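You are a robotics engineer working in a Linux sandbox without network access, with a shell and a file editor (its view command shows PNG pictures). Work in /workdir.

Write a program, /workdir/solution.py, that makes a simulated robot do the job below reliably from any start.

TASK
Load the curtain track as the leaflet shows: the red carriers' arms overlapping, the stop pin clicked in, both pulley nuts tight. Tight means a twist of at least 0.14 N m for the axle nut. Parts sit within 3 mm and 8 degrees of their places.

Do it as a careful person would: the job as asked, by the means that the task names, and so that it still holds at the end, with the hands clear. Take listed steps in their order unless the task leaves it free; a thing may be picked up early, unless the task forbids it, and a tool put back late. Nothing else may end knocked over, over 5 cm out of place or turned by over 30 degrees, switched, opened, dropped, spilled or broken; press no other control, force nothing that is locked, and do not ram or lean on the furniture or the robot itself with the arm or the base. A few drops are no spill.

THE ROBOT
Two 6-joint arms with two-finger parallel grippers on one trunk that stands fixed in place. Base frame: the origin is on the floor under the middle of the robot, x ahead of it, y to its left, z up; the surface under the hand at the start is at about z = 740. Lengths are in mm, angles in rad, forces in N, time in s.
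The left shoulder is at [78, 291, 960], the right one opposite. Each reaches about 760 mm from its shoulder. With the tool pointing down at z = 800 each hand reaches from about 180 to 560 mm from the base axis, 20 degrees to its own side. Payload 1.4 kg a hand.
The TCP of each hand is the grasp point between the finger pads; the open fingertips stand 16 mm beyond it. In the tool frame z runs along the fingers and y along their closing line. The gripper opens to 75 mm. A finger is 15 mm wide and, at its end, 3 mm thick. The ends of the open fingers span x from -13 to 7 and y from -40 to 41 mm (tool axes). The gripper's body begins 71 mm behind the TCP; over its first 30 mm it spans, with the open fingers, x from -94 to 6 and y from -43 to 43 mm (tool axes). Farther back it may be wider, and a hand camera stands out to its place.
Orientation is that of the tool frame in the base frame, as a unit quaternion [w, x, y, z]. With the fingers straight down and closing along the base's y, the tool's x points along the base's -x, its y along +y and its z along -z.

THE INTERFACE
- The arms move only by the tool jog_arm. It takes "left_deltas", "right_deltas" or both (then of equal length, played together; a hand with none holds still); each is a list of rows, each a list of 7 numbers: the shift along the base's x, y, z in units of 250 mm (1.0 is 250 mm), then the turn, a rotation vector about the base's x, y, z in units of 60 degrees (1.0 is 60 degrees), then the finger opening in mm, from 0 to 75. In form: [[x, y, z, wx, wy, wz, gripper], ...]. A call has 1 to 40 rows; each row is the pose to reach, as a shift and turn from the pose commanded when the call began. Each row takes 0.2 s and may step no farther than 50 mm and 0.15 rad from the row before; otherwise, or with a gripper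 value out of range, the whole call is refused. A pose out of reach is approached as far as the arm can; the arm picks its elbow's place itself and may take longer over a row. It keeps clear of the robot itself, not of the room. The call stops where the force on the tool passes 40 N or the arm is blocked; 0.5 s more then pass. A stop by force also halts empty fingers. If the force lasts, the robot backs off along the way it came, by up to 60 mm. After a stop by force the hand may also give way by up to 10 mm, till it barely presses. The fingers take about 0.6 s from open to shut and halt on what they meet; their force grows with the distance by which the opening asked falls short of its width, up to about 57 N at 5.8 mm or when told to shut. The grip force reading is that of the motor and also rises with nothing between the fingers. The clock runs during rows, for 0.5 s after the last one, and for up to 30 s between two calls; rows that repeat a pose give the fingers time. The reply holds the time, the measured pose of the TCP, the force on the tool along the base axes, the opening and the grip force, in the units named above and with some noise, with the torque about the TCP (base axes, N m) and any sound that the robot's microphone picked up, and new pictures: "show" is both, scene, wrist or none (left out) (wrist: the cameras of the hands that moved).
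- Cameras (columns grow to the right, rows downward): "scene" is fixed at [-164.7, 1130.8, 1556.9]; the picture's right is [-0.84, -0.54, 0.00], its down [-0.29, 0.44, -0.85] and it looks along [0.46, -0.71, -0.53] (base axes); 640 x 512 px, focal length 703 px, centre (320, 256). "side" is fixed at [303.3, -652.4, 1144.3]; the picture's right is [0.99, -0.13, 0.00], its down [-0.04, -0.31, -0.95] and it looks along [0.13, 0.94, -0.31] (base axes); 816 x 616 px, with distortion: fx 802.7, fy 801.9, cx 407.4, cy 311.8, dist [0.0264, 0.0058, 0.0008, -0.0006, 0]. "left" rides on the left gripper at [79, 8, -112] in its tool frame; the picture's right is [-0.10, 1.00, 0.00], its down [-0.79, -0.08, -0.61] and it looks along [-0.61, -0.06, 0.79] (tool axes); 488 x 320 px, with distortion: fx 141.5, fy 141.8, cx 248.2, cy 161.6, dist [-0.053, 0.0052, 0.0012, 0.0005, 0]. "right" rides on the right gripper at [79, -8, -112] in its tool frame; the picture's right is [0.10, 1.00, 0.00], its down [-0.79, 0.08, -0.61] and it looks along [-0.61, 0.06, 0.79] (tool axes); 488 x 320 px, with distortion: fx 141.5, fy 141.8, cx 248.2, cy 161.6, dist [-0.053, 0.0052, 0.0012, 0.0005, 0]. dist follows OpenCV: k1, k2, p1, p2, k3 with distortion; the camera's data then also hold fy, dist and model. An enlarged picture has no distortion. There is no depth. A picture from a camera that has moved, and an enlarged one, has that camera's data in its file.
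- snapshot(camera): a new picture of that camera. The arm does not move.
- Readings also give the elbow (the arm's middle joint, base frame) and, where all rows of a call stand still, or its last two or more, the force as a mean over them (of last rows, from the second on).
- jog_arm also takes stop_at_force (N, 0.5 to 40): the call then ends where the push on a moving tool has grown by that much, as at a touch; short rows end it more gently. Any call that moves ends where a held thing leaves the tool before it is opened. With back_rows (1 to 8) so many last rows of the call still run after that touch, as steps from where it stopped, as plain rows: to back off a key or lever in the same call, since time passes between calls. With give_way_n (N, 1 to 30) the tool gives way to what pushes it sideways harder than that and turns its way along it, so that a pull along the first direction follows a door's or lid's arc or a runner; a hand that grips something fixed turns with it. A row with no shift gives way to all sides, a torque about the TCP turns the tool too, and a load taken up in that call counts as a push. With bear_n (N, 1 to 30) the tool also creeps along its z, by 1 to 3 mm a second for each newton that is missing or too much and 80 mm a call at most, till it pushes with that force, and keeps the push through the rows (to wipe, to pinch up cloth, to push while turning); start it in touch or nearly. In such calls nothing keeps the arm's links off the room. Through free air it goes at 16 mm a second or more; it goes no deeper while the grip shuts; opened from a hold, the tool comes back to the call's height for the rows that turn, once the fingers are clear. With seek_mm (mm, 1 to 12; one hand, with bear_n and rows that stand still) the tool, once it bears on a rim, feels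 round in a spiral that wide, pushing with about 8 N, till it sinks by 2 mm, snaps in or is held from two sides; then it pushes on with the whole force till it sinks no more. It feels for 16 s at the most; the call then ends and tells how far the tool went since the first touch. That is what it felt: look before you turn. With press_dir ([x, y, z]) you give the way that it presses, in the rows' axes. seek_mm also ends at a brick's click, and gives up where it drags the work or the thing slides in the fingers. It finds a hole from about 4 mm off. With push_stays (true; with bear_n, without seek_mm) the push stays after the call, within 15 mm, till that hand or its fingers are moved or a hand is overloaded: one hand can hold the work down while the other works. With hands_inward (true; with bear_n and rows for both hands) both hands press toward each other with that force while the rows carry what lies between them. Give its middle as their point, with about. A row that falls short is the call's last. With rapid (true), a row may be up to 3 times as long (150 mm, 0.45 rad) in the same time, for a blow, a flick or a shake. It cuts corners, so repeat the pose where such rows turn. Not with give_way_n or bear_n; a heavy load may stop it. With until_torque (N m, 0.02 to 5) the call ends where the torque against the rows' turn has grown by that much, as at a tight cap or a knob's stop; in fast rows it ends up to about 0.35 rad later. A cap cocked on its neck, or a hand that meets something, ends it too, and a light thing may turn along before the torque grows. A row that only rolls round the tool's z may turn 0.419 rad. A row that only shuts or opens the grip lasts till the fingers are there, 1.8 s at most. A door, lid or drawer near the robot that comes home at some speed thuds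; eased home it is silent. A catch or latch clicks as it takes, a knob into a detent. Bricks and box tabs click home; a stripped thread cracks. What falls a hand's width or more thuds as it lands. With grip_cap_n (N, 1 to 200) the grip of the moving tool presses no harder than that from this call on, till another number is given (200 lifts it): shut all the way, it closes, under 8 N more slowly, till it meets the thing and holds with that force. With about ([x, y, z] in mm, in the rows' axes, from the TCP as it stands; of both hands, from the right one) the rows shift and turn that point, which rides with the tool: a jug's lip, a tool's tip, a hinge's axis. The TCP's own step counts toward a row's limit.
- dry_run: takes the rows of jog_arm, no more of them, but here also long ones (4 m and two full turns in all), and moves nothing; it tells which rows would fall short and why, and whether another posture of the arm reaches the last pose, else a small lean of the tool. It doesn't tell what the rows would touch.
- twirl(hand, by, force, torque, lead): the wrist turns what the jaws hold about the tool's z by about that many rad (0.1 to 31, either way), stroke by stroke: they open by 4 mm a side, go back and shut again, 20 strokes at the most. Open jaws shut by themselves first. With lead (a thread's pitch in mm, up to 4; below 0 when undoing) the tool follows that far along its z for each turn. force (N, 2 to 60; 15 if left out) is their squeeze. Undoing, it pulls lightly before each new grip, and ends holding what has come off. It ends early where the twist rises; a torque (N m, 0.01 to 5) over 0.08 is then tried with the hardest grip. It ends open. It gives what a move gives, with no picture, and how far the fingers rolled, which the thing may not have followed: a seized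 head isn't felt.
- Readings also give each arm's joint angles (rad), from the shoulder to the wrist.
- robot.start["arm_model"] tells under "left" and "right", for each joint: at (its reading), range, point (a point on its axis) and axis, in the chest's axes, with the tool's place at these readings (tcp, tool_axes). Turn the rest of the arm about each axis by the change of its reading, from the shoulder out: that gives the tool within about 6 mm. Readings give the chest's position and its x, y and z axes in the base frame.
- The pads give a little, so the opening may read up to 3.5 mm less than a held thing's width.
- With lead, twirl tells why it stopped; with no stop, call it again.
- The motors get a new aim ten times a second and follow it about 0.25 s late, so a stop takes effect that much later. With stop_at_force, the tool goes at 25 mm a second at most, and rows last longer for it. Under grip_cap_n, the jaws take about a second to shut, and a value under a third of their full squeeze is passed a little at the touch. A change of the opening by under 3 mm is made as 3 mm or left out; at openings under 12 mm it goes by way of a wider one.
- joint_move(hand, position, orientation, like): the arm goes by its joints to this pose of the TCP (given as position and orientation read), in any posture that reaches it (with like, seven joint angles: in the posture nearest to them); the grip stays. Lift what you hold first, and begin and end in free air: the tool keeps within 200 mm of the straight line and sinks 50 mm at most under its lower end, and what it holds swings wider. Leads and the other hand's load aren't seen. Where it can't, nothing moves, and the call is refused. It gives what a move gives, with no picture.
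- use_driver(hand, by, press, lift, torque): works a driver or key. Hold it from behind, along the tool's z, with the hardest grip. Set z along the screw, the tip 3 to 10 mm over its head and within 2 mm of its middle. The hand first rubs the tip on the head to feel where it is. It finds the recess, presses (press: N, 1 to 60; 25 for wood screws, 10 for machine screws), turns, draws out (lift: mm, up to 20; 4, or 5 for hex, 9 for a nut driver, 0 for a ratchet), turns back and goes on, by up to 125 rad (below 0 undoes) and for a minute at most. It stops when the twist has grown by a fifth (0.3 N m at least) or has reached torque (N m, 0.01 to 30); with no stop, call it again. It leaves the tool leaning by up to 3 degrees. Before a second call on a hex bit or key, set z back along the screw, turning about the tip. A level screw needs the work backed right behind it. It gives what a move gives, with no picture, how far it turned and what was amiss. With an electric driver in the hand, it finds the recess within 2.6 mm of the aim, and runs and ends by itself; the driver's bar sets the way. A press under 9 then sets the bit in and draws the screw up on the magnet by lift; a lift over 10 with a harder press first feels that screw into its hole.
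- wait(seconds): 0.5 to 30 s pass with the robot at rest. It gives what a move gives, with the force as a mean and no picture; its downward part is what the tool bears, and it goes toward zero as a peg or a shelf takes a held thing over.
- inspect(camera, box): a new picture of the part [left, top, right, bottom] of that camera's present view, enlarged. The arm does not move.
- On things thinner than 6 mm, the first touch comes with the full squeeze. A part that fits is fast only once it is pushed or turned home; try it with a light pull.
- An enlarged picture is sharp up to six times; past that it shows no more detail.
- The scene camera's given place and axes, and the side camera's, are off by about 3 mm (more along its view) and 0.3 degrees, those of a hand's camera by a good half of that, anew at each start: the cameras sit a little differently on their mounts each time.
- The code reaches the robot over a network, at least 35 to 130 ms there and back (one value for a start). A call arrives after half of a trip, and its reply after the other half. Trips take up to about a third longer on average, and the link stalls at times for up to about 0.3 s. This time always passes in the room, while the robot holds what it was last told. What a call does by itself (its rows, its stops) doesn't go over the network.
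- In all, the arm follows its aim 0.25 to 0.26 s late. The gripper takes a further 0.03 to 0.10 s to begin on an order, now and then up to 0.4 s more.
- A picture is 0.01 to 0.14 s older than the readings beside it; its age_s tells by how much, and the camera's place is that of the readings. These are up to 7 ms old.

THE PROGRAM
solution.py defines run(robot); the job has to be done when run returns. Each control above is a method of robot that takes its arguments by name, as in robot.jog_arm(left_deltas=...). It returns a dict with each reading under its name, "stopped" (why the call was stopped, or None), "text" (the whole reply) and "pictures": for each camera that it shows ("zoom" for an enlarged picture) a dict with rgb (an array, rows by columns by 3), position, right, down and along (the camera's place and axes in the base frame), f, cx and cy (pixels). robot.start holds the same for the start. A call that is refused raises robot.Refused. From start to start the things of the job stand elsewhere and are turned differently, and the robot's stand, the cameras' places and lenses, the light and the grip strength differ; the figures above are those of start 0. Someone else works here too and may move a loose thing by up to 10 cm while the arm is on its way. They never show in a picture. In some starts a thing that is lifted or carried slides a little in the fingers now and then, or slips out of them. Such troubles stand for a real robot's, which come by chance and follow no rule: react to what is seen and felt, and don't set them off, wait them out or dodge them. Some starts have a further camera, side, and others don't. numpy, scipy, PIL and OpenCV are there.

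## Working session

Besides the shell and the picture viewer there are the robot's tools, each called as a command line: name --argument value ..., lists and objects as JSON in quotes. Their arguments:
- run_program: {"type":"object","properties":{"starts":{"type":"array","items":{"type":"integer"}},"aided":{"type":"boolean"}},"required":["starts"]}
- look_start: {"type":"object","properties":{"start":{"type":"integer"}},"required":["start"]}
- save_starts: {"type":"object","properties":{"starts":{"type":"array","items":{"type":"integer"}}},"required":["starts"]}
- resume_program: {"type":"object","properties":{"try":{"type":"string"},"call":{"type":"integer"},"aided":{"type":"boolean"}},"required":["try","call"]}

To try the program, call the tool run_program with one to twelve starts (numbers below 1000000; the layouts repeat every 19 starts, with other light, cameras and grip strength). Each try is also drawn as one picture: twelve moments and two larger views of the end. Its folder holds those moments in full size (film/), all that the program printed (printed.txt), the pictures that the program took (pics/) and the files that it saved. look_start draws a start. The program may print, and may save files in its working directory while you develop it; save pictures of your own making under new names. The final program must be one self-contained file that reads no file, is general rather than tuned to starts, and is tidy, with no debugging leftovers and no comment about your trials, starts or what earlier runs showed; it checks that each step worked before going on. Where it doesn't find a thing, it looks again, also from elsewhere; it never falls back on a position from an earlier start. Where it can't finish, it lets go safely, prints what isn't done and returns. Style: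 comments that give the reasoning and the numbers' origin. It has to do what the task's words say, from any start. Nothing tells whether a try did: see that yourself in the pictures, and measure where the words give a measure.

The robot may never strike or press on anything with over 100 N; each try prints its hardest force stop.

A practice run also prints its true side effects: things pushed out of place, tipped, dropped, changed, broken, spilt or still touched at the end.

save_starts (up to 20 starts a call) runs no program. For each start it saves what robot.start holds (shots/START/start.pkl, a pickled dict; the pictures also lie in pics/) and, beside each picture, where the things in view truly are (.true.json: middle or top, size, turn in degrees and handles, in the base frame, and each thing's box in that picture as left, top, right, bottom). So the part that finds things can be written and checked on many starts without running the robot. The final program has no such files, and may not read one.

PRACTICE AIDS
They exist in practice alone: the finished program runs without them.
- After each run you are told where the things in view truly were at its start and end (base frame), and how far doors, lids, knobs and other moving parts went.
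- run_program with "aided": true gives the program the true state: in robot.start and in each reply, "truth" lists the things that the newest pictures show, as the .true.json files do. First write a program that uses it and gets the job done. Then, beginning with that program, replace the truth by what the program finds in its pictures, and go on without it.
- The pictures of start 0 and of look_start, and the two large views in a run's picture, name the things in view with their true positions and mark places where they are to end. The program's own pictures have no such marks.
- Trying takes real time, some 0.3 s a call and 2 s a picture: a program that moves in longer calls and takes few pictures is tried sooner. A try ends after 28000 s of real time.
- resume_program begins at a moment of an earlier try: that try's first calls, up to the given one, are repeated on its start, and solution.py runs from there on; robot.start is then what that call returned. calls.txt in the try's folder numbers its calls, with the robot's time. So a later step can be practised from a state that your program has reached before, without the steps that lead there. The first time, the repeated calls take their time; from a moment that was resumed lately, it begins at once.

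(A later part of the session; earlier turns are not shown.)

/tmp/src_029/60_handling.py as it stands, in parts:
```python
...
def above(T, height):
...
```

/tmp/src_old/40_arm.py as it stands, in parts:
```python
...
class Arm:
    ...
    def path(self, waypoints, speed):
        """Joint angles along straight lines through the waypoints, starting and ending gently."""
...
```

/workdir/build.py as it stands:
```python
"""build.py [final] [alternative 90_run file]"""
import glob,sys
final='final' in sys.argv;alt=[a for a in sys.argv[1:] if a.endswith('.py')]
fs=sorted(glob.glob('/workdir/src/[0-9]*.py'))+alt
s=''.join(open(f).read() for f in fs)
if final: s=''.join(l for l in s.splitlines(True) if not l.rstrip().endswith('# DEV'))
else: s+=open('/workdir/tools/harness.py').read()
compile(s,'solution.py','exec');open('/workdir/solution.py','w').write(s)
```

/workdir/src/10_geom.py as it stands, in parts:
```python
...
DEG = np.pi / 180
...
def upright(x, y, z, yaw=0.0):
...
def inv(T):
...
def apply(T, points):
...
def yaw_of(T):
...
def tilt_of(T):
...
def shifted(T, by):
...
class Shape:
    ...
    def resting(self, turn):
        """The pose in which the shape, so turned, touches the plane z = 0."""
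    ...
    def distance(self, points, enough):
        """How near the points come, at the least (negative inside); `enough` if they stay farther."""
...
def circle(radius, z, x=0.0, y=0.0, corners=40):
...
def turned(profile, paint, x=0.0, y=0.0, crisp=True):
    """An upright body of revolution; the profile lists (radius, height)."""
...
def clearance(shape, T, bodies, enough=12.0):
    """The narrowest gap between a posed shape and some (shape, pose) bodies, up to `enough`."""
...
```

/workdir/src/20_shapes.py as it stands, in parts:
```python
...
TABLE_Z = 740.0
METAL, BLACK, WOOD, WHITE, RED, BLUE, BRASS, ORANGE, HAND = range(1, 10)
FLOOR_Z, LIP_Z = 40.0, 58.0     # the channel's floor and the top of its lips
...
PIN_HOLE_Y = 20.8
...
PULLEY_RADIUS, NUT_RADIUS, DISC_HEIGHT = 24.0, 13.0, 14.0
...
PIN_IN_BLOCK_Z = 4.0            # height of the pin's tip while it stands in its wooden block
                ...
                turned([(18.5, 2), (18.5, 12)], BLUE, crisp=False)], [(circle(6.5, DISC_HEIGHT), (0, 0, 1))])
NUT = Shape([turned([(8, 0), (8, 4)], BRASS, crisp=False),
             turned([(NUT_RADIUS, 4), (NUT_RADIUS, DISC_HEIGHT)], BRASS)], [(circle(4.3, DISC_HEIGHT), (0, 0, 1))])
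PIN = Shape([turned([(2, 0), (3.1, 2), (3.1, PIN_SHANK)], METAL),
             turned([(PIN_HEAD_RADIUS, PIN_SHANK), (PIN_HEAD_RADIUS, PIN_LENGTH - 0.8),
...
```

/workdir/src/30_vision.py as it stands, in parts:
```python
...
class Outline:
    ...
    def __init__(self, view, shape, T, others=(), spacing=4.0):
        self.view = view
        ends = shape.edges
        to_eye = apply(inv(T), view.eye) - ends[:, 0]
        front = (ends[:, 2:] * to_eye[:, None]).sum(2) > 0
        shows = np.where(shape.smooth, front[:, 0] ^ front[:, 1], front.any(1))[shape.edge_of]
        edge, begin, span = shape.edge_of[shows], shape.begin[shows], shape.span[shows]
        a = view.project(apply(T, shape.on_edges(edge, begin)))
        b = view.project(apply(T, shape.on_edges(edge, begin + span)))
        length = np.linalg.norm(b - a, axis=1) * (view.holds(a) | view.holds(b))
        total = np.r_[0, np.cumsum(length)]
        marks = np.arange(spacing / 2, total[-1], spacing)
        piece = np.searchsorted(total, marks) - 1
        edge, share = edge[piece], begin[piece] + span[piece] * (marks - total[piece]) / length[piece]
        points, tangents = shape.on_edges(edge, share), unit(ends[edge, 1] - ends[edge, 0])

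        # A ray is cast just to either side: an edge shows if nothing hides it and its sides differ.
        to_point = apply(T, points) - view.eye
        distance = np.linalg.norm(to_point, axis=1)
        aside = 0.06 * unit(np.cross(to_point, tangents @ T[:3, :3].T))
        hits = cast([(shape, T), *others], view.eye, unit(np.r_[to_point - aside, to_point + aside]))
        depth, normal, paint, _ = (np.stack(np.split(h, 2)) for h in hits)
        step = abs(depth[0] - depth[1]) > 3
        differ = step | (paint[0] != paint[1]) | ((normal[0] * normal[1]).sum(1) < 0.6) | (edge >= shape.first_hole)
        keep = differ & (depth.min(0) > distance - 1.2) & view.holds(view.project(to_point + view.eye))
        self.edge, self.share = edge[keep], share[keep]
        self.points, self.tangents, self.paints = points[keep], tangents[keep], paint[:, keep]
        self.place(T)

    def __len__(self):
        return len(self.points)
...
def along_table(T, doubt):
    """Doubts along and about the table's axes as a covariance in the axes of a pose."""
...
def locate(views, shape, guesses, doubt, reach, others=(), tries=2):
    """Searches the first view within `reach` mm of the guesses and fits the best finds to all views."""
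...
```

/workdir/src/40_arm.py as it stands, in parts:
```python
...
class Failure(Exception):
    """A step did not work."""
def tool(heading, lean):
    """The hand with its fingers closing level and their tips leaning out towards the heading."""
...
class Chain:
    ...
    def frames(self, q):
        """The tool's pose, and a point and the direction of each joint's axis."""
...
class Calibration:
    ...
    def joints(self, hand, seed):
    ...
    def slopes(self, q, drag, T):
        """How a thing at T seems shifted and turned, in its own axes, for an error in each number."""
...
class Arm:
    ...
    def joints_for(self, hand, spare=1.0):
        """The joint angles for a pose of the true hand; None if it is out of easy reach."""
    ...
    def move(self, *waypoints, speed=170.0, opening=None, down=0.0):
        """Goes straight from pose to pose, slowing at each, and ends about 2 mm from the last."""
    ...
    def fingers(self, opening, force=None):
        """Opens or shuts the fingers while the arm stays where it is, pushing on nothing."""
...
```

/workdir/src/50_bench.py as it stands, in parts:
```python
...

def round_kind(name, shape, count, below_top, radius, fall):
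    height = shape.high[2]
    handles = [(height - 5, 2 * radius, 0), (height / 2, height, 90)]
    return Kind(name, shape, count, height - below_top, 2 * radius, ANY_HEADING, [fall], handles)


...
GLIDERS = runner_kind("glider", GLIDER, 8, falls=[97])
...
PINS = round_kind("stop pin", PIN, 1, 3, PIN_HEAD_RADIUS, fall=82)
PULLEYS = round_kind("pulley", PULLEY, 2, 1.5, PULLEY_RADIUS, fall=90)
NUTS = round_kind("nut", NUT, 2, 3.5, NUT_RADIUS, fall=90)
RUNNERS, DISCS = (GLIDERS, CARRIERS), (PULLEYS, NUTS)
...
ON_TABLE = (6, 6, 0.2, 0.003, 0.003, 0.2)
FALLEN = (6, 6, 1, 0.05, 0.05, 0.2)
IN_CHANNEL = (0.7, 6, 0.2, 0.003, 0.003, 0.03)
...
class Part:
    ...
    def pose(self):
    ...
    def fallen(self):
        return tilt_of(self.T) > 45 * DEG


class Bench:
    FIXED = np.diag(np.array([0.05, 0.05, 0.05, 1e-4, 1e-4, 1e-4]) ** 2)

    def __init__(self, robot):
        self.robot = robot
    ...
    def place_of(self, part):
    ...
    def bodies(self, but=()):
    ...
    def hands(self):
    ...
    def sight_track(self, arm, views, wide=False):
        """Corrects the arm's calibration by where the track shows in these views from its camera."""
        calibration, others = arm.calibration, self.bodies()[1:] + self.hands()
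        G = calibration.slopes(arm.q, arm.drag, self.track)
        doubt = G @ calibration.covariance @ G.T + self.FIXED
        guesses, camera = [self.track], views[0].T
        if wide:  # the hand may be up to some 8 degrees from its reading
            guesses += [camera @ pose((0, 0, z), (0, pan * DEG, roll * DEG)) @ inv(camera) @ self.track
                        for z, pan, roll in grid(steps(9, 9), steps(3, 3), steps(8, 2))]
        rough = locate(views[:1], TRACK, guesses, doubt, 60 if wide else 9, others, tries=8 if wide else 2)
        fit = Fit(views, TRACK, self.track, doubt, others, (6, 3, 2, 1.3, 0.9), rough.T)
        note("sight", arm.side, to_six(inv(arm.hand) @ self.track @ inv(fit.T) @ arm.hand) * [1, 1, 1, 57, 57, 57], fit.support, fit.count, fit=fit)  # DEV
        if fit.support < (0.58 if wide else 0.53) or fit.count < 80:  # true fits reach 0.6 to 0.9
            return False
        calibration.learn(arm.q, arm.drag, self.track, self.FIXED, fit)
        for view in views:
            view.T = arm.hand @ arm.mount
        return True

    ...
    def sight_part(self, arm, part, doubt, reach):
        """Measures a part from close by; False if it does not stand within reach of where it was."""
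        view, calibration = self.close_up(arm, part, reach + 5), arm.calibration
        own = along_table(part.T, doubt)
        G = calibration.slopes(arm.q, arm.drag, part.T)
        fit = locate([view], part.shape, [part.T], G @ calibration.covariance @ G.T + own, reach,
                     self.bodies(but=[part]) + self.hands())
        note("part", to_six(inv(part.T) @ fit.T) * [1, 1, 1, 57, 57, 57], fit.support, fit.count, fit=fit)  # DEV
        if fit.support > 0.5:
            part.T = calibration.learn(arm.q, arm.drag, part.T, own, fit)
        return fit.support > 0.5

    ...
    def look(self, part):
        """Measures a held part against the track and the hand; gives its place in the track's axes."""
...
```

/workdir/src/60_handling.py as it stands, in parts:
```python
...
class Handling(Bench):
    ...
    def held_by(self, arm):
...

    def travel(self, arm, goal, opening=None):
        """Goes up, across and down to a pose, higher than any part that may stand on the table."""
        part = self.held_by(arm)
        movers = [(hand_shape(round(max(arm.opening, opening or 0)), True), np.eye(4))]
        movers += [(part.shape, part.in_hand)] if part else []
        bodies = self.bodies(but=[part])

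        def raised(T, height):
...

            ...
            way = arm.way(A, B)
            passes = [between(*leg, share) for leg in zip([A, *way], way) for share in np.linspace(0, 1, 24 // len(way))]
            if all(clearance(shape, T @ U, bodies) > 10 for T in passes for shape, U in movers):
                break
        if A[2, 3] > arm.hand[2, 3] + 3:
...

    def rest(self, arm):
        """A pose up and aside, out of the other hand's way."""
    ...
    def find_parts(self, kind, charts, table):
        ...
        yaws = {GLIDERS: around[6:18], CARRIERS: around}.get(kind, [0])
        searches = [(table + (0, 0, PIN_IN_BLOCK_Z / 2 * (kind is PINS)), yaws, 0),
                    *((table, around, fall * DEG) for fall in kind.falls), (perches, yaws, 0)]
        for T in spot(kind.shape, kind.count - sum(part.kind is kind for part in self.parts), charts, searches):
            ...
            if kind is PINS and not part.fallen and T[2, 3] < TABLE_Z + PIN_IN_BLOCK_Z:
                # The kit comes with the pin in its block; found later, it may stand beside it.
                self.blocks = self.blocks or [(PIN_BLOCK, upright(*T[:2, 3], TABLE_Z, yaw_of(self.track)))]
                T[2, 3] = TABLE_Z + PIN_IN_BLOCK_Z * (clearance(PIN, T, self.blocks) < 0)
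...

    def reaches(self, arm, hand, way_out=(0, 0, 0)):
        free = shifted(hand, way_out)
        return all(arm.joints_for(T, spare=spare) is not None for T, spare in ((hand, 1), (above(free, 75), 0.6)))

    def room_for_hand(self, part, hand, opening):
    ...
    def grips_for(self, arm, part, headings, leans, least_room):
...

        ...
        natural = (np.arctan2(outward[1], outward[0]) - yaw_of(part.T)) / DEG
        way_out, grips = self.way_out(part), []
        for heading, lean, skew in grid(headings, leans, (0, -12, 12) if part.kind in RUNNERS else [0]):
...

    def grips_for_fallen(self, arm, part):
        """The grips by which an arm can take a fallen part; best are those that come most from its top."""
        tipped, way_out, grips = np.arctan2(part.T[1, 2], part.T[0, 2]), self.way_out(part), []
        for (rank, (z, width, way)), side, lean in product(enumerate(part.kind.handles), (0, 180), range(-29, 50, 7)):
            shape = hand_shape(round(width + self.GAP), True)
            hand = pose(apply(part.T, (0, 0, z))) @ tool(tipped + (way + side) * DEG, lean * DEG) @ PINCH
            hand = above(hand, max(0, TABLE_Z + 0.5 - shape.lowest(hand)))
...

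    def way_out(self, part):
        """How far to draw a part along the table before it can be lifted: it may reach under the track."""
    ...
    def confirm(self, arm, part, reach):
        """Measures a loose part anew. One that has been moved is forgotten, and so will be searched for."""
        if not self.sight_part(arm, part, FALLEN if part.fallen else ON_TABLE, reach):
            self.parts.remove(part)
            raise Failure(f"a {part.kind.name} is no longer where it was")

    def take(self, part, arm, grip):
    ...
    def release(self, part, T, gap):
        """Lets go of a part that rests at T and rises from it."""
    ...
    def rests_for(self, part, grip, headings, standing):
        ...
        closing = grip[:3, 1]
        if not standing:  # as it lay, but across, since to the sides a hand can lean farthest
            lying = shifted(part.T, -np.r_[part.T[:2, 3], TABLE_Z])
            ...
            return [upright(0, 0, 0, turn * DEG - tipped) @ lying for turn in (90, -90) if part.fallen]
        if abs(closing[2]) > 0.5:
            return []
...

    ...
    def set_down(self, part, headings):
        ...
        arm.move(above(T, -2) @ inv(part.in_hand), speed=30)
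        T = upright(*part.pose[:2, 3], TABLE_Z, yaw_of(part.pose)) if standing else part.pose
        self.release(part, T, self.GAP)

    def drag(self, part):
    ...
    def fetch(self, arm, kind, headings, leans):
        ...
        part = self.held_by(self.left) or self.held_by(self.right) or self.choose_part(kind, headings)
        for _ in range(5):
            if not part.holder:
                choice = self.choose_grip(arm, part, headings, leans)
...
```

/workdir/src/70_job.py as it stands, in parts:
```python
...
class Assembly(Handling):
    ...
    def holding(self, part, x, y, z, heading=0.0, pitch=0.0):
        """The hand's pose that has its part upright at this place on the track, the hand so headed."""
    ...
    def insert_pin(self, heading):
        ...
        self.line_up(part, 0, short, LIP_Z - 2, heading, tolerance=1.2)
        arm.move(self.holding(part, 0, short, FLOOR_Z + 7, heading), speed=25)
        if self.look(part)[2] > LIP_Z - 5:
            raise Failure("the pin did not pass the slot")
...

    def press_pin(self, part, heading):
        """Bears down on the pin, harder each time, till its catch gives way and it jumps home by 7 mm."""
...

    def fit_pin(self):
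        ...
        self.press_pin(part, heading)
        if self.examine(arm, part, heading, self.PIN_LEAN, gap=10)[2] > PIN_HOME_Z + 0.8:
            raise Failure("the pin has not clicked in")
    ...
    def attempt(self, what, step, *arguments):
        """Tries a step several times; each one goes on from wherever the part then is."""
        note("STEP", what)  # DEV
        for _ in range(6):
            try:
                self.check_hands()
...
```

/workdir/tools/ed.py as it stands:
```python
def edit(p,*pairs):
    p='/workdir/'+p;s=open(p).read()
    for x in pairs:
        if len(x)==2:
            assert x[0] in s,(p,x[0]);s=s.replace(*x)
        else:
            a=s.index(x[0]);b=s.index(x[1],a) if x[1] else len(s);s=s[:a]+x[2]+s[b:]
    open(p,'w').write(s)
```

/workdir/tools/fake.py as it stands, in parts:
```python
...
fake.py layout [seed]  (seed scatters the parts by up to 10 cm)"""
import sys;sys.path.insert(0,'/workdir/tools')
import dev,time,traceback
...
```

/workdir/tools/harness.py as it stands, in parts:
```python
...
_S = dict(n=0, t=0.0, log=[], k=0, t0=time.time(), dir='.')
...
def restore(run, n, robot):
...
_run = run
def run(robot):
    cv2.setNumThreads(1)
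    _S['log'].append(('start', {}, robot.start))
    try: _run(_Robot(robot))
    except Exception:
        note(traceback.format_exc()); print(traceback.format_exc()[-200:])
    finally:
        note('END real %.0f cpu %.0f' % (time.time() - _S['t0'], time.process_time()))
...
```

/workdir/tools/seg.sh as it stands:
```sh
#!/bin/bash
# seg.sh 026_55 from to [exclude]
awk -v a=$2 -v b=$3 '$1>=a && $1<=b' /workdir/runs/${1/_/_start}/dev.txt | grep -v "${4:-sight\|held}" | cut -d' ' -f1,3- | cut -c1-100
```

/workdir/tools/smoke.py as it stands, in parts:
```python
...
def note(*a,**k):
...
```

```bash
cd /workdir && cat > /tmp/e.py <<'E'
import sys;sys.path.insert(0,'/workdir/tools')
from ed import edit
edit('src/20_shapes.py',
('NUT = Shape(','PIN = Shape(','''NUT = Shape([turned([(8, 0), (8, 4)], BRASS), turned([(NUT_RADIUS, 4), (NUT_RADIUS, DISC_HEIGHT)], BRASS)],
            [(circle(4.3, DISC_HEIGHT), (0, 0, 1)), (circle(4.3, 0), (0, 0, -1))])
'''))
edit('src/50_bench.py',
('below_top, radius, fall):','below_top, radius, falls):'),('ANY_HEADING, [fall], handles','ANY_HEADING, falls, handles'),
('fall=82','falls=[85, 180]'),('PULLEY_RADIUS, fall=90','PULLEY_RADIUS, falls=[90]'),('NUT_RADIUS, fall=90','NUT_RADIUS, falls=[90, 180]'),
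('''        own = along_table(part.T, doubt)
''','''        note("part"''','''        others = self.bodies(but=[part]) + self.hands()
        if part.kind is NUTS and part.place is None and abs(part.T[2, 2]) > 0.7:  # its collar shows only from close by
            ways_up = part.T, part.T @ pose((0, 0, DISC_HEIGHT), (0, np.pi, 0))
            part.T = max(ways_up, key=lambda T: locate([view], NUT, [T], along_table(T, FALLEN), reach, others).support)
        own = along_table(part.T, doubt)
        G = calibration.slopes(arm.q, arm.drag, part.T)
        fit = locate([view], part.shape, [part.T], G @ calibration.covariance @ G.T + own, reach, others)
'''),
('''        return tilt_of(self.T) > 45 * DEG
''','''        return tilt_of(self.T) > 45 * DEG

    @property
    def bearing(self):
        """The heading along which it lies, once it has tipped over about its y."""
        return np.arctan2(-self.T[0, 1], self.T[1, 1])
'''))
edit('src/60_handling.py',
('''*((table, around, fall * DEG) for fall in kind.falls), (perches''','''*((table, around if fall < 180 else [0], fall * DEG) for fall in kind.falls), (perches'''),
('''        tipped, way_out, grips = np.arctan2(part.T[1, 2], part.T[0, 2]), self.way_out(part), []''','''        way_out, grips = self.way_out(part), []'''),
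('tool(tipped + (way','tool(part.bearing + (way'),
('''        if not standing:  # as it lay''','''        if abs(closing[2])''','''        if not standing:  # on its side, and across, since to the sides a hand can lean farthest
            lying = upright(0, 0, 0, -part.bearing) @ shifted(part.T, -np.r_[part.T[:2, 3], TABLE_Z])
            sides = [lying] if lying[2, 2] > -0.7 else [part.shape.resting((0, t * DEG, 0)) for t in (95, -95, 105, -105)]
            return [upright(0, 0, 0, turn * DEG) @ side for side in sides for turn in (90, -90) if part.fallen]
'''),
('''            if all(clearance(shape, T @ U, bodies) > 10 for T in passes for shape, U in movers):
''','''            if (all(clearance(shape, T @ U, bodies) > 10 for T in passes for shape, U in movers)
                    and all(self.clears_wrist(arm, T) for T in passes)):
'''),
('''    def travel(self''','''    def clears_wrist(self, arm, hand):
        """The wrist's motor, which the hand's shape leaves out, reaches about 48 mm from the fifth joint."""
        joint = arm.chain.frames(arm.calibration.joints(hand, arm.q)[0])[1][4:5]
        return all(shape.distance(apply(inv(T), joint), 58) >= 58 for shape, T in self.bodies(but=[self.held_by(arm)]))

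    def travel(self'''),
('''        free = shifted(hand, way_out)
        return all(arm.joints_for(T, spare=spare) is not None for T, spare in ((hand, 1), (above(free, 75), 0.6)))
''','''        lifted = above(shifted(hand, way_out), 75)
        return (arm.joints_for(hand) is not None and arm.joints_for(lifted, spare=0.6) is not None
                and self.clears_wrist(arm, hand))
'''),
('''        for _ in range(5):
            if not part.holder:''','''        for _ in range(6):
            if not part.holder:'''))
open('/tmp/r2.py','w').write('''
def run(robot):
    job = restore("RUN", CALL, robot)
    for p in job.parts: p.shape = p.kind.shape
    STEPS
    for arm in job.arms: job.attempt("x", job.leave, arm)
''')
E
python /tmp/e.py; export OMP_NUM_THREADS=1
sed 's/RUN/031_start58/;s/CALL/1045/;s/STEPS/job.attempt(*job.plan()[11]); job.survey(); [setattr(p, "chosen", int(p.T[1,3] > 400)) for p in job.parts]; job.attempt("disc", lambda: job.set_down(job.fetch(job.left, NUTS, ANY_HEADING, [38]), ANY_HEADING))/' /tmp/r2.py > /tmp/r3.py; python build.py /tmp/r3.py
CHECK=1 python tools/fake.py 0 1 2 3 4 5 6 7 8 | uniq | cut -c1-200 > /tmp/o1 & CHECK=1 python tools/fake.py 9 10 11 12 13 14 15 16 17 18 | uniq | cut -c1-200; wait; cat /tmp/o1
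```

```text
   pass_on carrier [603.54 203.09] 173 -> [496.99 210.5 ]
9 left: [] sim 575 calls 352 cpu 39 {'runner 6 (a carrier)': 0.0}
10 left: [] sim 556 calls 339 cpu 42 {}
11 left: [] sim 560 calls 342 cpu 35 {}
   pass_on glider [ 524. -118.] 32 -> [496.99 -14.51]
12 left: [] sim 579 calls 350 cpu 41 {}
   pass_on glider [533. -60.] 29 -> [496.99 -14.51]
13 left: [] sim 584 calls 353 cpu 44 {}
   pass_on glider [ 517. -123.] 11 -> [496.99 -14.51]
14 left: [] sim 573 calls 348 cpu 43 {}
   pass_on glider [ 516. -127.] 13 -> [496.99 -14.51]
15 left: [] sim 579 calls 351 cpu 44 {}
16 left: [] sim 554 calls 337 cpu 36 {}
17 left: [] sim 551 calls 336 cpu 28 {'stop pin': 1.5}
18 left: [] sim 554 calls 339 cpu 38 {}
0 left: [] sim 558 calls 339 cpu 36 {'runner 7 (a glider)': 0.5}
   pass_on glider [552.  21.] -33 -> [497.09  60.69]
1 left: [] sim 575 calls 352 cpu 42 {'runner 7 (a glider)': -1.6}
2 left: [] sim 553 calls 338 cpu 41 {}
3 left: [] sim 556 calls 340 cpu 41 {}
   pass_on glider [ 546. -144.] -22 -> [496.99 -14.51]
   drag [617. 415.] -> [617.   445.69]
4 left: [] sim 593 calls 358 cpu 59 {'pulley 2': -7.6}
5 left: [] sim 555 calls 339 cpu 31 {}
6 left: [] sim 556 calls 339 cpu 32 {}
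   pass_on glider [564. -60.] 30 -> [496.99 -14.51]
   pass_on glider [ 466. -156.] 18 -> [471.99 -14.51]
7 left: [] sim 604 calls 362 cpu 32 {}
8 left: [] sim 555 calls 338 cpu 37 {}
```

resume_program --try "031_start58" --call 1045

```text
start 58: the program ran to its end; ended at 1860 s after 231 calls; force stops 0; side effects: none; picture: runs/032_start58/film.png
truly, at the start (base frame, mm): curtain glider middle [520.0, 177.0, 767.0], turned -106.0 degrees; curtain glider middle [375.0, 124.0, 767.0], turned -105.0 degrees; curtain glider middle [389.0, 55.0, 767.0], turned -76.0 degrees; curtain glider middle [408.0, -43.0, 767.0], turned -120.0 degrees; master carrier middle [375.0, 223.0, 767.0], turned -99.0 degrees; master carrier middle [540.0, 262.0, 767.0], turned 119.0 degrees; curtain glider middle [471.0, 139.0, 767.0], turned -72.0 degrees; curtain glider middle [552.0, 21.0, 767.0], turned -123.0 degrees; curtain glider middle [453.0, 18.0, 767.0], turned -102.0 degrees; curtain glider middle [506.0, -35.0, 767.0], turned -103.0 degrees; cord pulley middle [529.0, 397.0, 747.0], turned -100.0 degrees; cord pulley middle [534.0, 502.0, 747.0], turned -73.0 degrees; stop pin middle [602.0, -130.0, 763.0], turned -90.0 degrees; axle nut middle [406.0, 340.0, 747.0], turned -171.0 degrees; axle nut middle [421.0, 460.0, 747.0], turned 167.0 degrees
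truly, at the end (base frame, mm): curtain glider middle [576.0, 86.0, 808.0], turned -91.0 degrees; curtain glider middle [576.0, 389.0, 808.0], turned -90.0 degrees; curtain glider middle [577.0, 358.0, 808.0], turned -90.0 degrees; curtain glider middle [578.0, 178.0, 808.0], turned -89.0 degrees; master carrier middle [577.0, 247.0, 808.0], turned -92.0 degrees; master carrier middle [578.0, 227.0, 808.0], turned 90.0 degrees; curtain glider middle [577.0, 116.0, 808.0], turned -91.0 degrees; curtain glider middle [578.0, 328.0, 808.0], turned -90.0 degrees; curtain glider middle [577.0, 146.0, 808.0], turned -90.0 degrees; curtain glider middle [576.0, 297.0, 808.0], turned -90.0 degrees; cord pulley middle [399.0, 385.0, 747.0], turned -101.0 degrees; cord pulley middle [534.0, 502.0, 747.0], turned -73.0 degrees; stop pin middle [577.0, 66.0, 793.0], turned -49.0 degrees; axle nut middle [399.0, 238.0, 747.0], turned 39.0 degrees; axle nut middle [424.0, 461.0, 747.0], turned 147.0 degrees
stop pin: a stop pin is no longer where it was
disc: the left arm cannot follow its path
```

```bash
cd /workdir && tools/seg.sh 032_58 1045 1300 "sight\|move\|spot\|AT\|aim\|fingers\|held" | head -70
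```

```text
1045 STEP stop pin 
1067 TAKE left stop pin [448.1 -112.3 777.6] -162.95 3.33 16.00 6.00 
1070 part [-0.6 0.5 -0.5 0.5 0.1 4.3] 0.89 119 #8
1074 part [0.5 -0.4 -0.4 -0.2 0.3 0.1] 0.64 150 #10
1078 SET DOWN [447.1 79.7 759.3] 90.16 105.00 [0.3 0.8 1.7 0.4 1.1 1.9] 
1085 TAKE left stop pin [449.3 79.6 758.4] 90.76 5.51 16.00 6.00 
1089 part [-1.4 3.4 -4.3 -2.4 1.4 0.4] 0.56 118 #16
1093 part [-0.4 -0.3 0.4 0.1 -0.3 0.1] 0.56 148 #18
1098 SET DOWN [447.1 79.7 757.9] 90.44 103.94 [0.7 1.2 0.9 1.2 1.7 -0.9] 
1104 TAKE left stop pin [445.9 81.1 758.9] 90.35 5.57 16.00 6.00 
1108 part [-0.4 0.9 -0.7 3.0 0.9 -0.6] 0.38 118 #24
1108 FAILURE a stop pin is no longer where it was 
1131 TAKE right stop pin [449.3 80.3 748.1] -94.79 9.08 16.00 6.00 
1135 part [0.0 -3.0 -1.3 -4.7 1.1 0.1] 0.94 59 #32
1139 part [-1.2 -1.1 0.3 -0.3 1.9 -0.3] 0.90 90 #34
1145 SET DOWN [397.2 54.6 740.0] 135.20 0.00 [0.5 1.3 0.7 1.2 0.8 1.2] 
1151 TAKE right stop pin [394.6 54.9 740.0] 135.70 5.98 16.00 6.00 
1155 part [0.9 -1.4 -1.1 -0.2 0.3 0.6] 0.89 84 #40
1159 part [-0.2 0.5 0.3 0.1 0.0 4.0] 0.84 115 #42
1213 TEXT heard: snap 
1222 part [-0.1 0.3 -0.0 -0.3 0.3 -0.0] 0.79 61 #72
1222 PIN [-0.1 21.1 32.9] 
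1241 STEP disc 
1243 TAKE left nut [398.4 232.3 740.0] 0.37 5.93 16.00 6.00 
1246 part [-0.8 -0.1 -0.1 -0.0 0.1 1.4] 0.82 144 #80
1246 FAILURE the left arm cannot follow its path 
1248 TAKE left nut [419.3 455.0 740.0] -2.79 5.92 16.00 6.00 
1252 part [-0.1 0.2 0.7 0.0 0.2 -3.1] 0.83 117 #82
1256 part [0.2 -0.6 -0.1 -0.1 0.2 -3.5] 0.66 189 #84
1263 SET DOWN [421.1 454.6 740.0] -30.33 0.00 [-0.5 0.5 2.3 -0.2 1.3 -0.4] 
1270 STEP x 
1274 STEP x 
1276 END real 1101 cpu 89 
```

```bash
cd /workdir && grep -h "spot 8" runs/031_start75/dev.txt runs/031_start83/dev.txt runs/032_start58/dev.txt | awk '$NF>0.5' | cut -c1-100; cat > /tmp/e.py <<'E'
import sys;sys.path.insert(0,'/workdir/tools')
from ed import edit
edit('src/60_handling.py',
('''        if not self.sight_part(arm, part, FALLEN if part.fallen else ON_TABLE, reach):
            self.parts.remove(part)
            raise Failure(f"a {part.kind.name} is no longer where it was")
''','''        fallen = part.fallen
        if not self.sight_part(arm, part, FALLEN if fallen else ON_TABLE, reach):
            self.parts.remove(part)
            raise Failure(f"a {part.kind.name} is no longer where it was")
        if part.fallen != fallen:
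            raise Failure(f"the {part.kind.name} is the other way up")
'''),
('''        T = upright(*part.pose[:2, 3], TABLE_Z, yaw_of(part.pose)) if standing else part.pose
        self.release(part, T, self.GAP)
''','''        part.T = part.pose
        # Once let go, it rocks to the nearest tilt at which it can rest.
        tilt = np.arctan2(-part.T[2, 0], part.T[2, 2]) / DEG
        tilt = np.sign(tilt) * np.clip(abs(tilt), *part.kind.falls[0] + np.array([-7, 7])) * (not standing)
        self.release(part, upright(*part.T[:2, 3], TABLE_Z, part.bearing) @ part.shape.resting((0, tilt * DEG, 0)), self.GAP)
'''))
E
python /tmp/e.py
```

```text
26 46s spot 8 [604.7 -125.2 742.0] -5.35 0.00 0.01 3.00 0.64 
198 384s spot 8 [362.5 -66.9 746.7] -41.72 82.00 88.44 3.00 0.71 
26 43s spot 8 [593.0 -124.7 742.2] 0.91 0.00 0.01 2.58 0.62 
196 376s spot 8 [505.3 -91.3 746.1] 109.53 82.00 85.58 3.00 0.54 
196 376s spot 8 [485.0 -32.4 746.6] -70.96 82.00 86.84 2.92 0.67 
1067 1547s spot 8 [448.1 -112.3 777.6] -162.95 180.00 179.68 2.50 0.84 
1131 1668s spot 8 [446.2 18.2 747.6] 89.40 85.00 86.89 4.75 0.54 
1131 1668s spot 8 [449.3 80.3 748.1] -94.79 85.00 87.63 4.67 0.70 
```

```bash
cd /workdir && cat > /tmp/e.py <<'E'
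import sys;sys.path.insert(0,'/workdir/tools')
from ed import edit
edit('src/50_bench.py',('falls=[85, 180]','falls=[90, 180]'),('FALLEN = (6, 6, 1, 0.05, 0.05, 0.2)','FALLEN = (6, 6, 2, 0.07, 0.07, 0.2)'))
edit('src/60_handling.py',('''        searches = [(table + (0, 0, PIN_IN_BLOCK_Z / 2 * (kind is PINS)), yaws, 0),
''','''        # The kit comes with the pin in its block; if it has to be found again, it may as well stand beside it.
        height = PIN_IN_BLOCK_Z / (2 if self.blocks else 1) if kind is PINS else 0
        searches = [(table + (0, 0, height), yaws, 0),
'''),('''                # The kit comes with the pin in its block; found later, it may stand beside it.
''',''))
E
python /tmp/e.py
sed 's/RUN/031_start58/;s/CALL/1045/;s/STEPS/job.attempt(*job.plan()[11]); job.survey(); [setattr(p, "chosen", 9*int(p.T[1,3] > 400)) for p in job.parts]; job.attempt("disc", lambda: job.set_down(job.fetch(job.left, NUTS, ANY_HEADING, [38]), ANY_HEADING))/' /tmp/r2.py > /tmp/r3.py; python build.py /tmp/r3.py
```

```text
(no output)
```

resume_program --try "031_start58" --call 1045

```text
start 58: the program ran to its end; ended at 1874 s after 233 calls; force stops 0; side effects: none; picture: runs/033_start58/film.png
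truly, at the start (base frame, mm): curtain glider middle [520.0, 177.0, 767.0], turned -106.0 degrees; curtain glider middle [375.0, 124.0, 767.0], turned -105.0 degrees; curtain glider middle [389.0, 55.0, 767.0], turned -76.0 degrees; curtain glider middle [408.0, -43.0, 767.0], turned -120.0 degrees; master carrier middle [375.0, 223.0, 767.0], turned -99.0 degrees; master carrier middle [540.0, 262.0, 767.0], turned 119.0 degrees; curtain glider middle [471.0, 139.0, 767.0], turned -72.0 degrees; curtain glider middle [552.0, 21.0, 767.0], turned -123.0 degrees; curtain glider middle [453.0, 18.0, 767.0], turned -102.0 degrees; curtain glider middle [506.0, -35.0, 767.0], turned -103.0 degrees; cord pulley middle [529.0, 397.0, 747.0], turned -100.0 degrees; cord pulley middle [534.0, 502.0, 747.0], turned -73.0 degrees; stop pin middle [602.0, -130.0, 763.0], turned -90.0 degrees; axle nut middle [406.0, 340.0, 747.0], turned -171.0 degrees; axle nut middle [421.0, 460.0, 747.0], turned 167.0 degrees
truly, at the end (base frame, mm): curtain glider middle [576.0, 85.0, 808.0], turned -91.0 degrees; curtain glider middle [576.0, 389.0, 808.0], turned -90.0 degrees; curtain glider middle [577.0, 358.0, 808.0], turned -90.0 degrees; curtain glider middle [578.0, 178.0, 808.0], turned -89.0 degrees; master carrier middle [577.0, 247.0, 808.0], turned -92.0 degrees; master carrier middle [578.0, 227.0, 808.0], turned 90.0 degrees; curtain glider middle [577.0, 115.0, 808.0], turned -91.0 degrees; curtain glider middle [578.0, 328.0, 808.0], turned -90.0 degrees; curtain glider middle [577.0, 146.0, 808.0], turned -90.0 degrees; curtain glider middle [576.0, 297.0, 808.0], turned -90.0 degrees; cord pulley middle [399.0, 385.0, 747.0], turned -101.0 degrees; cord pulley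 middle [534.0, 502.0, 747.0], turned -73.0 degrees; stop pin middle [577.0, 66.0, 794.0], turned -51.0 degrees; axle nut middle [398.0, 236.0, 747.0], turned -64.0 degrees; axle nut middle [421.0, 460.0, 747.0], turned 167.0 degrees
disc: the nut is the other way up
```

```bash
cd /workdir && tools/seg.sh 033_58 1045 1400 "sight\|move\|spot\|AT\|aim\|fingers\|held" | head -70
```

```text
1045 STEP stop pin 
1067 TAKE left stop pin [448.2 -112.3 777.5] -152.84 3.33 16.00 6.00 
1070 part [-0.9 0.8 -0.3 0.5 0.1 4.9] 0.89 119 #8
1074 part [0.8 -0.3 -1.1 -0.0 0.2 4.0] 0.68 151 #10
1078 SET DOWN [447.1 79.7 759.3] 90.16 105.00 [0.3 0.9 1.7 0.5 1.1 2.0] 
1086 TAKE left stop pin [446.9 79.5 754.5] 90.20 6.07 16.00 6.00 
1090 part [-5.1 0.4 -3.5 -0.9 5.0 -0.6] 0.76 119 #16
1094 part [-0.6 -0.5 0.3 -0.0 0.9 0.1] 0.77 155 #18
1098 SET DOWN [447.1 79.7 749.7] 89.41 91.08 [0.7 1.1 1.0 1.1 1.6 -0.9] 
1104 TAKE right stop pin [446.9 80.5 750.7] 90.17 8.92 16.00 6.00 
1109 part [-1.8 -0.9 -1.5 0.0 0.8 0.0] 0.92 61 #24
1113 part [0.7 0.1 0.3 -0.1 -0.7 -0.3] 0.92 89 #26
1118 SET DOWN [397.2 54.6 740.0] -44.71 0.00 [0.5 1.4 0.7 1.3 0.8 1.2] 
1124 TAKE right stop pin [394.4 54.3 740.0] -44.49 5.98 16.00 6.00 
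1128 part [-2.9 2.3 -0.8 0.1 -0.1 -2.4] 0.88 83 #32
1132 part [0.4 -1.0 -0.3 -0.2 0.1 3.7] 0.85 126 #33
1177 TEXT heard: snap 
1186 part [-0.1 0.1 -0.0 -0.1 0.0 0.0] 0.81 58 #57
1186 PIN [-0.1 20.9 33.3] 
1205 STEP disc 
1207 TAKE left nut [398.2 232.1 740.0] 2.75 5.98 16.00 6.00 
1210 part [-0.4 -0.1 -0.2 -0.0 0.1 1.6] 0.82 144 #65
1210 FAILURE the nut is the other way up 
1212 TAKE left nut [398.6 232.0 754.0] -35.51 3.32 16.00 6.00 
1216 part [-1.2 -0.2 0.0 -0.2 0.4 2.1] 0.83 153 #67
1220 part [0.4 0.2 -0.1 0.0 -0.2 -2.2] 0.69 233 #68
1224 SET DOWN [396.7 229.6 754.2] 90.16 95.00 [-0.2 0.8 2.0 0.5 0.9 1.3] 
1231 TAKE left nut [398.5 229.4 754.1] 90.10 7.65 16.00 6.00 
1235 part [-0.5 -8.8 -0.2 0.0 4.3 -0.1] 0.87 80 #74
1239 part [0.3 0.8 -0.1 -0.4 0.8 0.1] 0.60 233 #76
1243 SET DOWN [396.7 229.6 742.7] -179.79 20.00 [0.3 0.4 2.6 -0.7 1.8 0.2] 
1250 TAKE left nut [400.2 229.5 740.0] -179.85 5.94 16.00 6.00 
1254 part [1.8 1.0 0.5 -0.0 -0.2 0.4] 0.88 117 #82
1258 part [0.8 -1.0 0.5 -0.0 -0.1 2.8] 0.75 181 #83
1263 SET DOWN [396.7 229.6 740.0] -164.86 0.00 [0.2 0.4 2.5 -0.4 1.7 0.2] 
1272 STEP x 
1276 STEP x 
1278 END real 283 cpu 90 
```

```bash
cd /workdir && n=$(grep "STEP stop pin" runs/029_start83/dev.txt | cut -d' ' -f1); tools/seg.sh 029_83 $((n+14)) $((n+95)) "sight\|held\|move" | head -44; for f in runs/02[89]*/dev.txt runs/03[1-3]*/dev.txt; do grep -h " PIN " $f | cut -d' ' -f4- ; done | tr '\n' ' '
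```

```text
726 AT [24.2 -175.8 71.5] [-0.8 0.9] 0.94 
730 AT [2.6 11.8 75.1] [-0.5 0.8] 54.24 
734   aim 3 [0.5 -0.1 0.2] [1.4 0.3 -0.1] 
736 AT [-0.3 15.1 62.1] [-1.0 -0.3] 56.04 
738   aim 1 [0.2 -0.1 2.3] [2.1 0.8 -0.3] 
740 AT [0.6 16.9 58.3] [-0.7 -0.4] 56.28 
743 AT [1.1 17.0 56.7] [0.2 -0.2] 54.57 
743 FAILURE the pin did not pass the slot 
746   fingers 0 18.90 
748 AT [1.1 17.1 56.6] [0.3 -0.1] 54.57 
752 AT [-1.3 15.1 69.9] [0.4 -0.1] 54.83 
754   aim 1 [-0.2 -0.7 1.2] [2.9 1.2 -0.7] 
756 AT [0.1 13.7 63.1] [-0.9 0.3] 55.73 
759   aim 2 [0.2 -0.5 2.2] [0.3 0.4 0.3] 
761 AT [0.3 17.8 58.3] [-0.0 -0.4] 55.07 
764 AT [0.8 18.3 56.2] [-0.0 -0.4] 54.93 
764 FAILURE the pin did not pass the slot 
767   fingers 0 18.90 
769 AT [0.7 18.3 56.1] [-0.0 -0.4] 54.92 
773 AT [-0.5 16.2 75.0] [-0.1 -0.1] 54.87 
775   aim 1 [0.8 -0.4 0.9] [1.5 0.9 -0.2] 
777 AT [1.3 15.0 64.7] [-0.7 0.2] 54.54 
778   aim 1 [0.4 0.6 0.8] [-0.1 -0.2 0.5] 
780 AT [0.5 15.0 64.1] [-0.2 0.3] 54.20 
781   aim 0 [0.9 -0.6 1.2] [-0.7 0.5 -0.2] 
783 AT [1.2 17.0 56.9] [-0.4 -0.1] 54.67 
784   aim 1 [-0.2 -0.4 0.6] [1.1 0.1 -0.6] 
786 AT [-0.1 16.9 55.6] [0.2 -0.2] 54.24 
789 AT [-0.5 16.2 46.5] [0.1 0.0] 54.72 
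790   fingers 0 18.50 
793   aim 2 [-0.2 -0.7 1.4] [-3.7 -3.6 1.2] 
795 AT [-0.3 19.3 46.0] [0.1 -2.7] 54.95 
798 AT [-0.2 19.5 45.9] [0.3 -0.7] 54.74 
801 AT [-0.1 19.8 45.8] [0.1 -0.6] 54.79 
804 AT [0.1 20.2 41.7] [0.0 -0.3] 54.82 
[-0.0 21.0 32.9]  [-0.0 21.0 35.1]  [0.1 21.0 33.0]  [0.1 21.0 32.9]  [-0.1 21.1 33.1]  [-0.0 21.1 33.1]  [0.1 21.0 32.9]  [0.1 21.0 33.0]  [0.1 20.9 32.9]  [0.1 21.0 32.9]  [0.1 21.0 32.9]  [0.0 21.0 32.9]  [0.0 21.1 33.0]  [0.0 21.0 33.6]  [-0.0 21.1 32.9]  [-0.1 21.1 33.0]  [-0.1 21.0 33.2]  [0.0 21.0 33.3]  [0.1 21.0 32.9]  [0.1 21.0 33.1]  [0.3 21.1 32.7]  [0.1 21.0 33.0]  [0.2 21.1 32.8]  [-0.1 21.1 32.9]  [-0.1 20.9 33.3]  
```

```bash
cd /workdir && cat > /tmp/e.py <<'E'
import sys;sys.path.insert(0,'/workdir/tools')
from ed import edit
edit('src/50_bench.py',
('''        calibration, others = arm.calibration, self.bodies()[1:] + self.hands()
''','''        def in_the_way(track):
            moved = track @ inv(self.track)
            return [(p.shape, p.pose if p.holder else moved @ p.T) for p in self.parts] + self.hands()

        calibration = arm.calibration
'''),
('60 if wide else 9, others, tries','60 if wide else 9, in_the_way(self.track), tries'),
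('self.track, doubt, others, (6, 3','self.track, doubt, in_the_way(rough.T), (6, 3'))
edit('src/70_job.py',
('''        arm.move(self.holding(part, 0, short, FLOOR_Z + 7, heading), speed=25)
''','''    def press_pin''','''        aside = 0.0
        for _ in range(3):
            arm.move(self.holding(part, aside, short, FLOOR_Z + 7, heading), speed=25)
            x, _, z = self.look(part)
            if z < LIP_Z - 5:
                part.place = PIN_HOLE_Y
                return part
            aside = -2 * np.sign(x)  # the slot leaves 1 mm a side; a tip that sits on one lip is drawn off it
        raise Failure("the pin did not pass the slot")

'''),
('PIN_HOME_Z + 0.8','PIN_HOME_Z + 1.1'))
open('/tmp/r4.py','w').write('''
_run0 = run
def run(robot):
    rng = np.random.default_rng(int(robot.start["left_position"][1] * 10))
    send, done = Arm.send, []
    def slip(arm, rows, openings=None, **k):
        job = _S["job"]; part = job.held_by(arm)
        if part and part.place is None and openings is None and len(rows) > 1 and not part.fallen:
            key = sum(p.place is not None for p in job.parts)
            x, y, z = job.place_of(part)
            up = z > {PINS: 60, NUTS: 68, PULLEYS: 68}.get(part.kind, 42) or z < 10
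            if up and key not in done and rng.random() < (0.13 if part.kind is GLIDERS else 0.27):
                done.append(key); i = rng.integers(1 + len(rows) // 3, len(rows) + 1)
                send(arm, rows[:i], [0] * (i - 1) + [part.kind.width + 8])
                note("INJECT", part.kind.name, job.place_of(part))
                part.holder = None; job.parts.remove(part)
                if z > 10 and job.place_of(part)[0] > -30: arm.move(above(arm.hand, 30))
                arm.fingers(0, 20)
                raise Failure("slip")
        send(arm, rows, openings, **k)
    Arm.send = slip
    _run0(robot)
''')
E
python /tmp/e.py; export OMP_NUM_THREADS=1; python build.py /tmp/r4.py && python tools/smoke.py 026_start40 27 | tail -3 & CHECK=1 python tools/fake.py 17 | uniq | cut -c1-200; wait
```

```text
27 59s part [-0.4 -0.4 0.2 -0.0 0.1 1.4] 0.84 168 #10
28 61s STEP clearing the left hand 
28 61s END real 27 cpu 27 
17 left: [] sim 551 calls 336 cpu 30 {'stop pin': 1.5}
```

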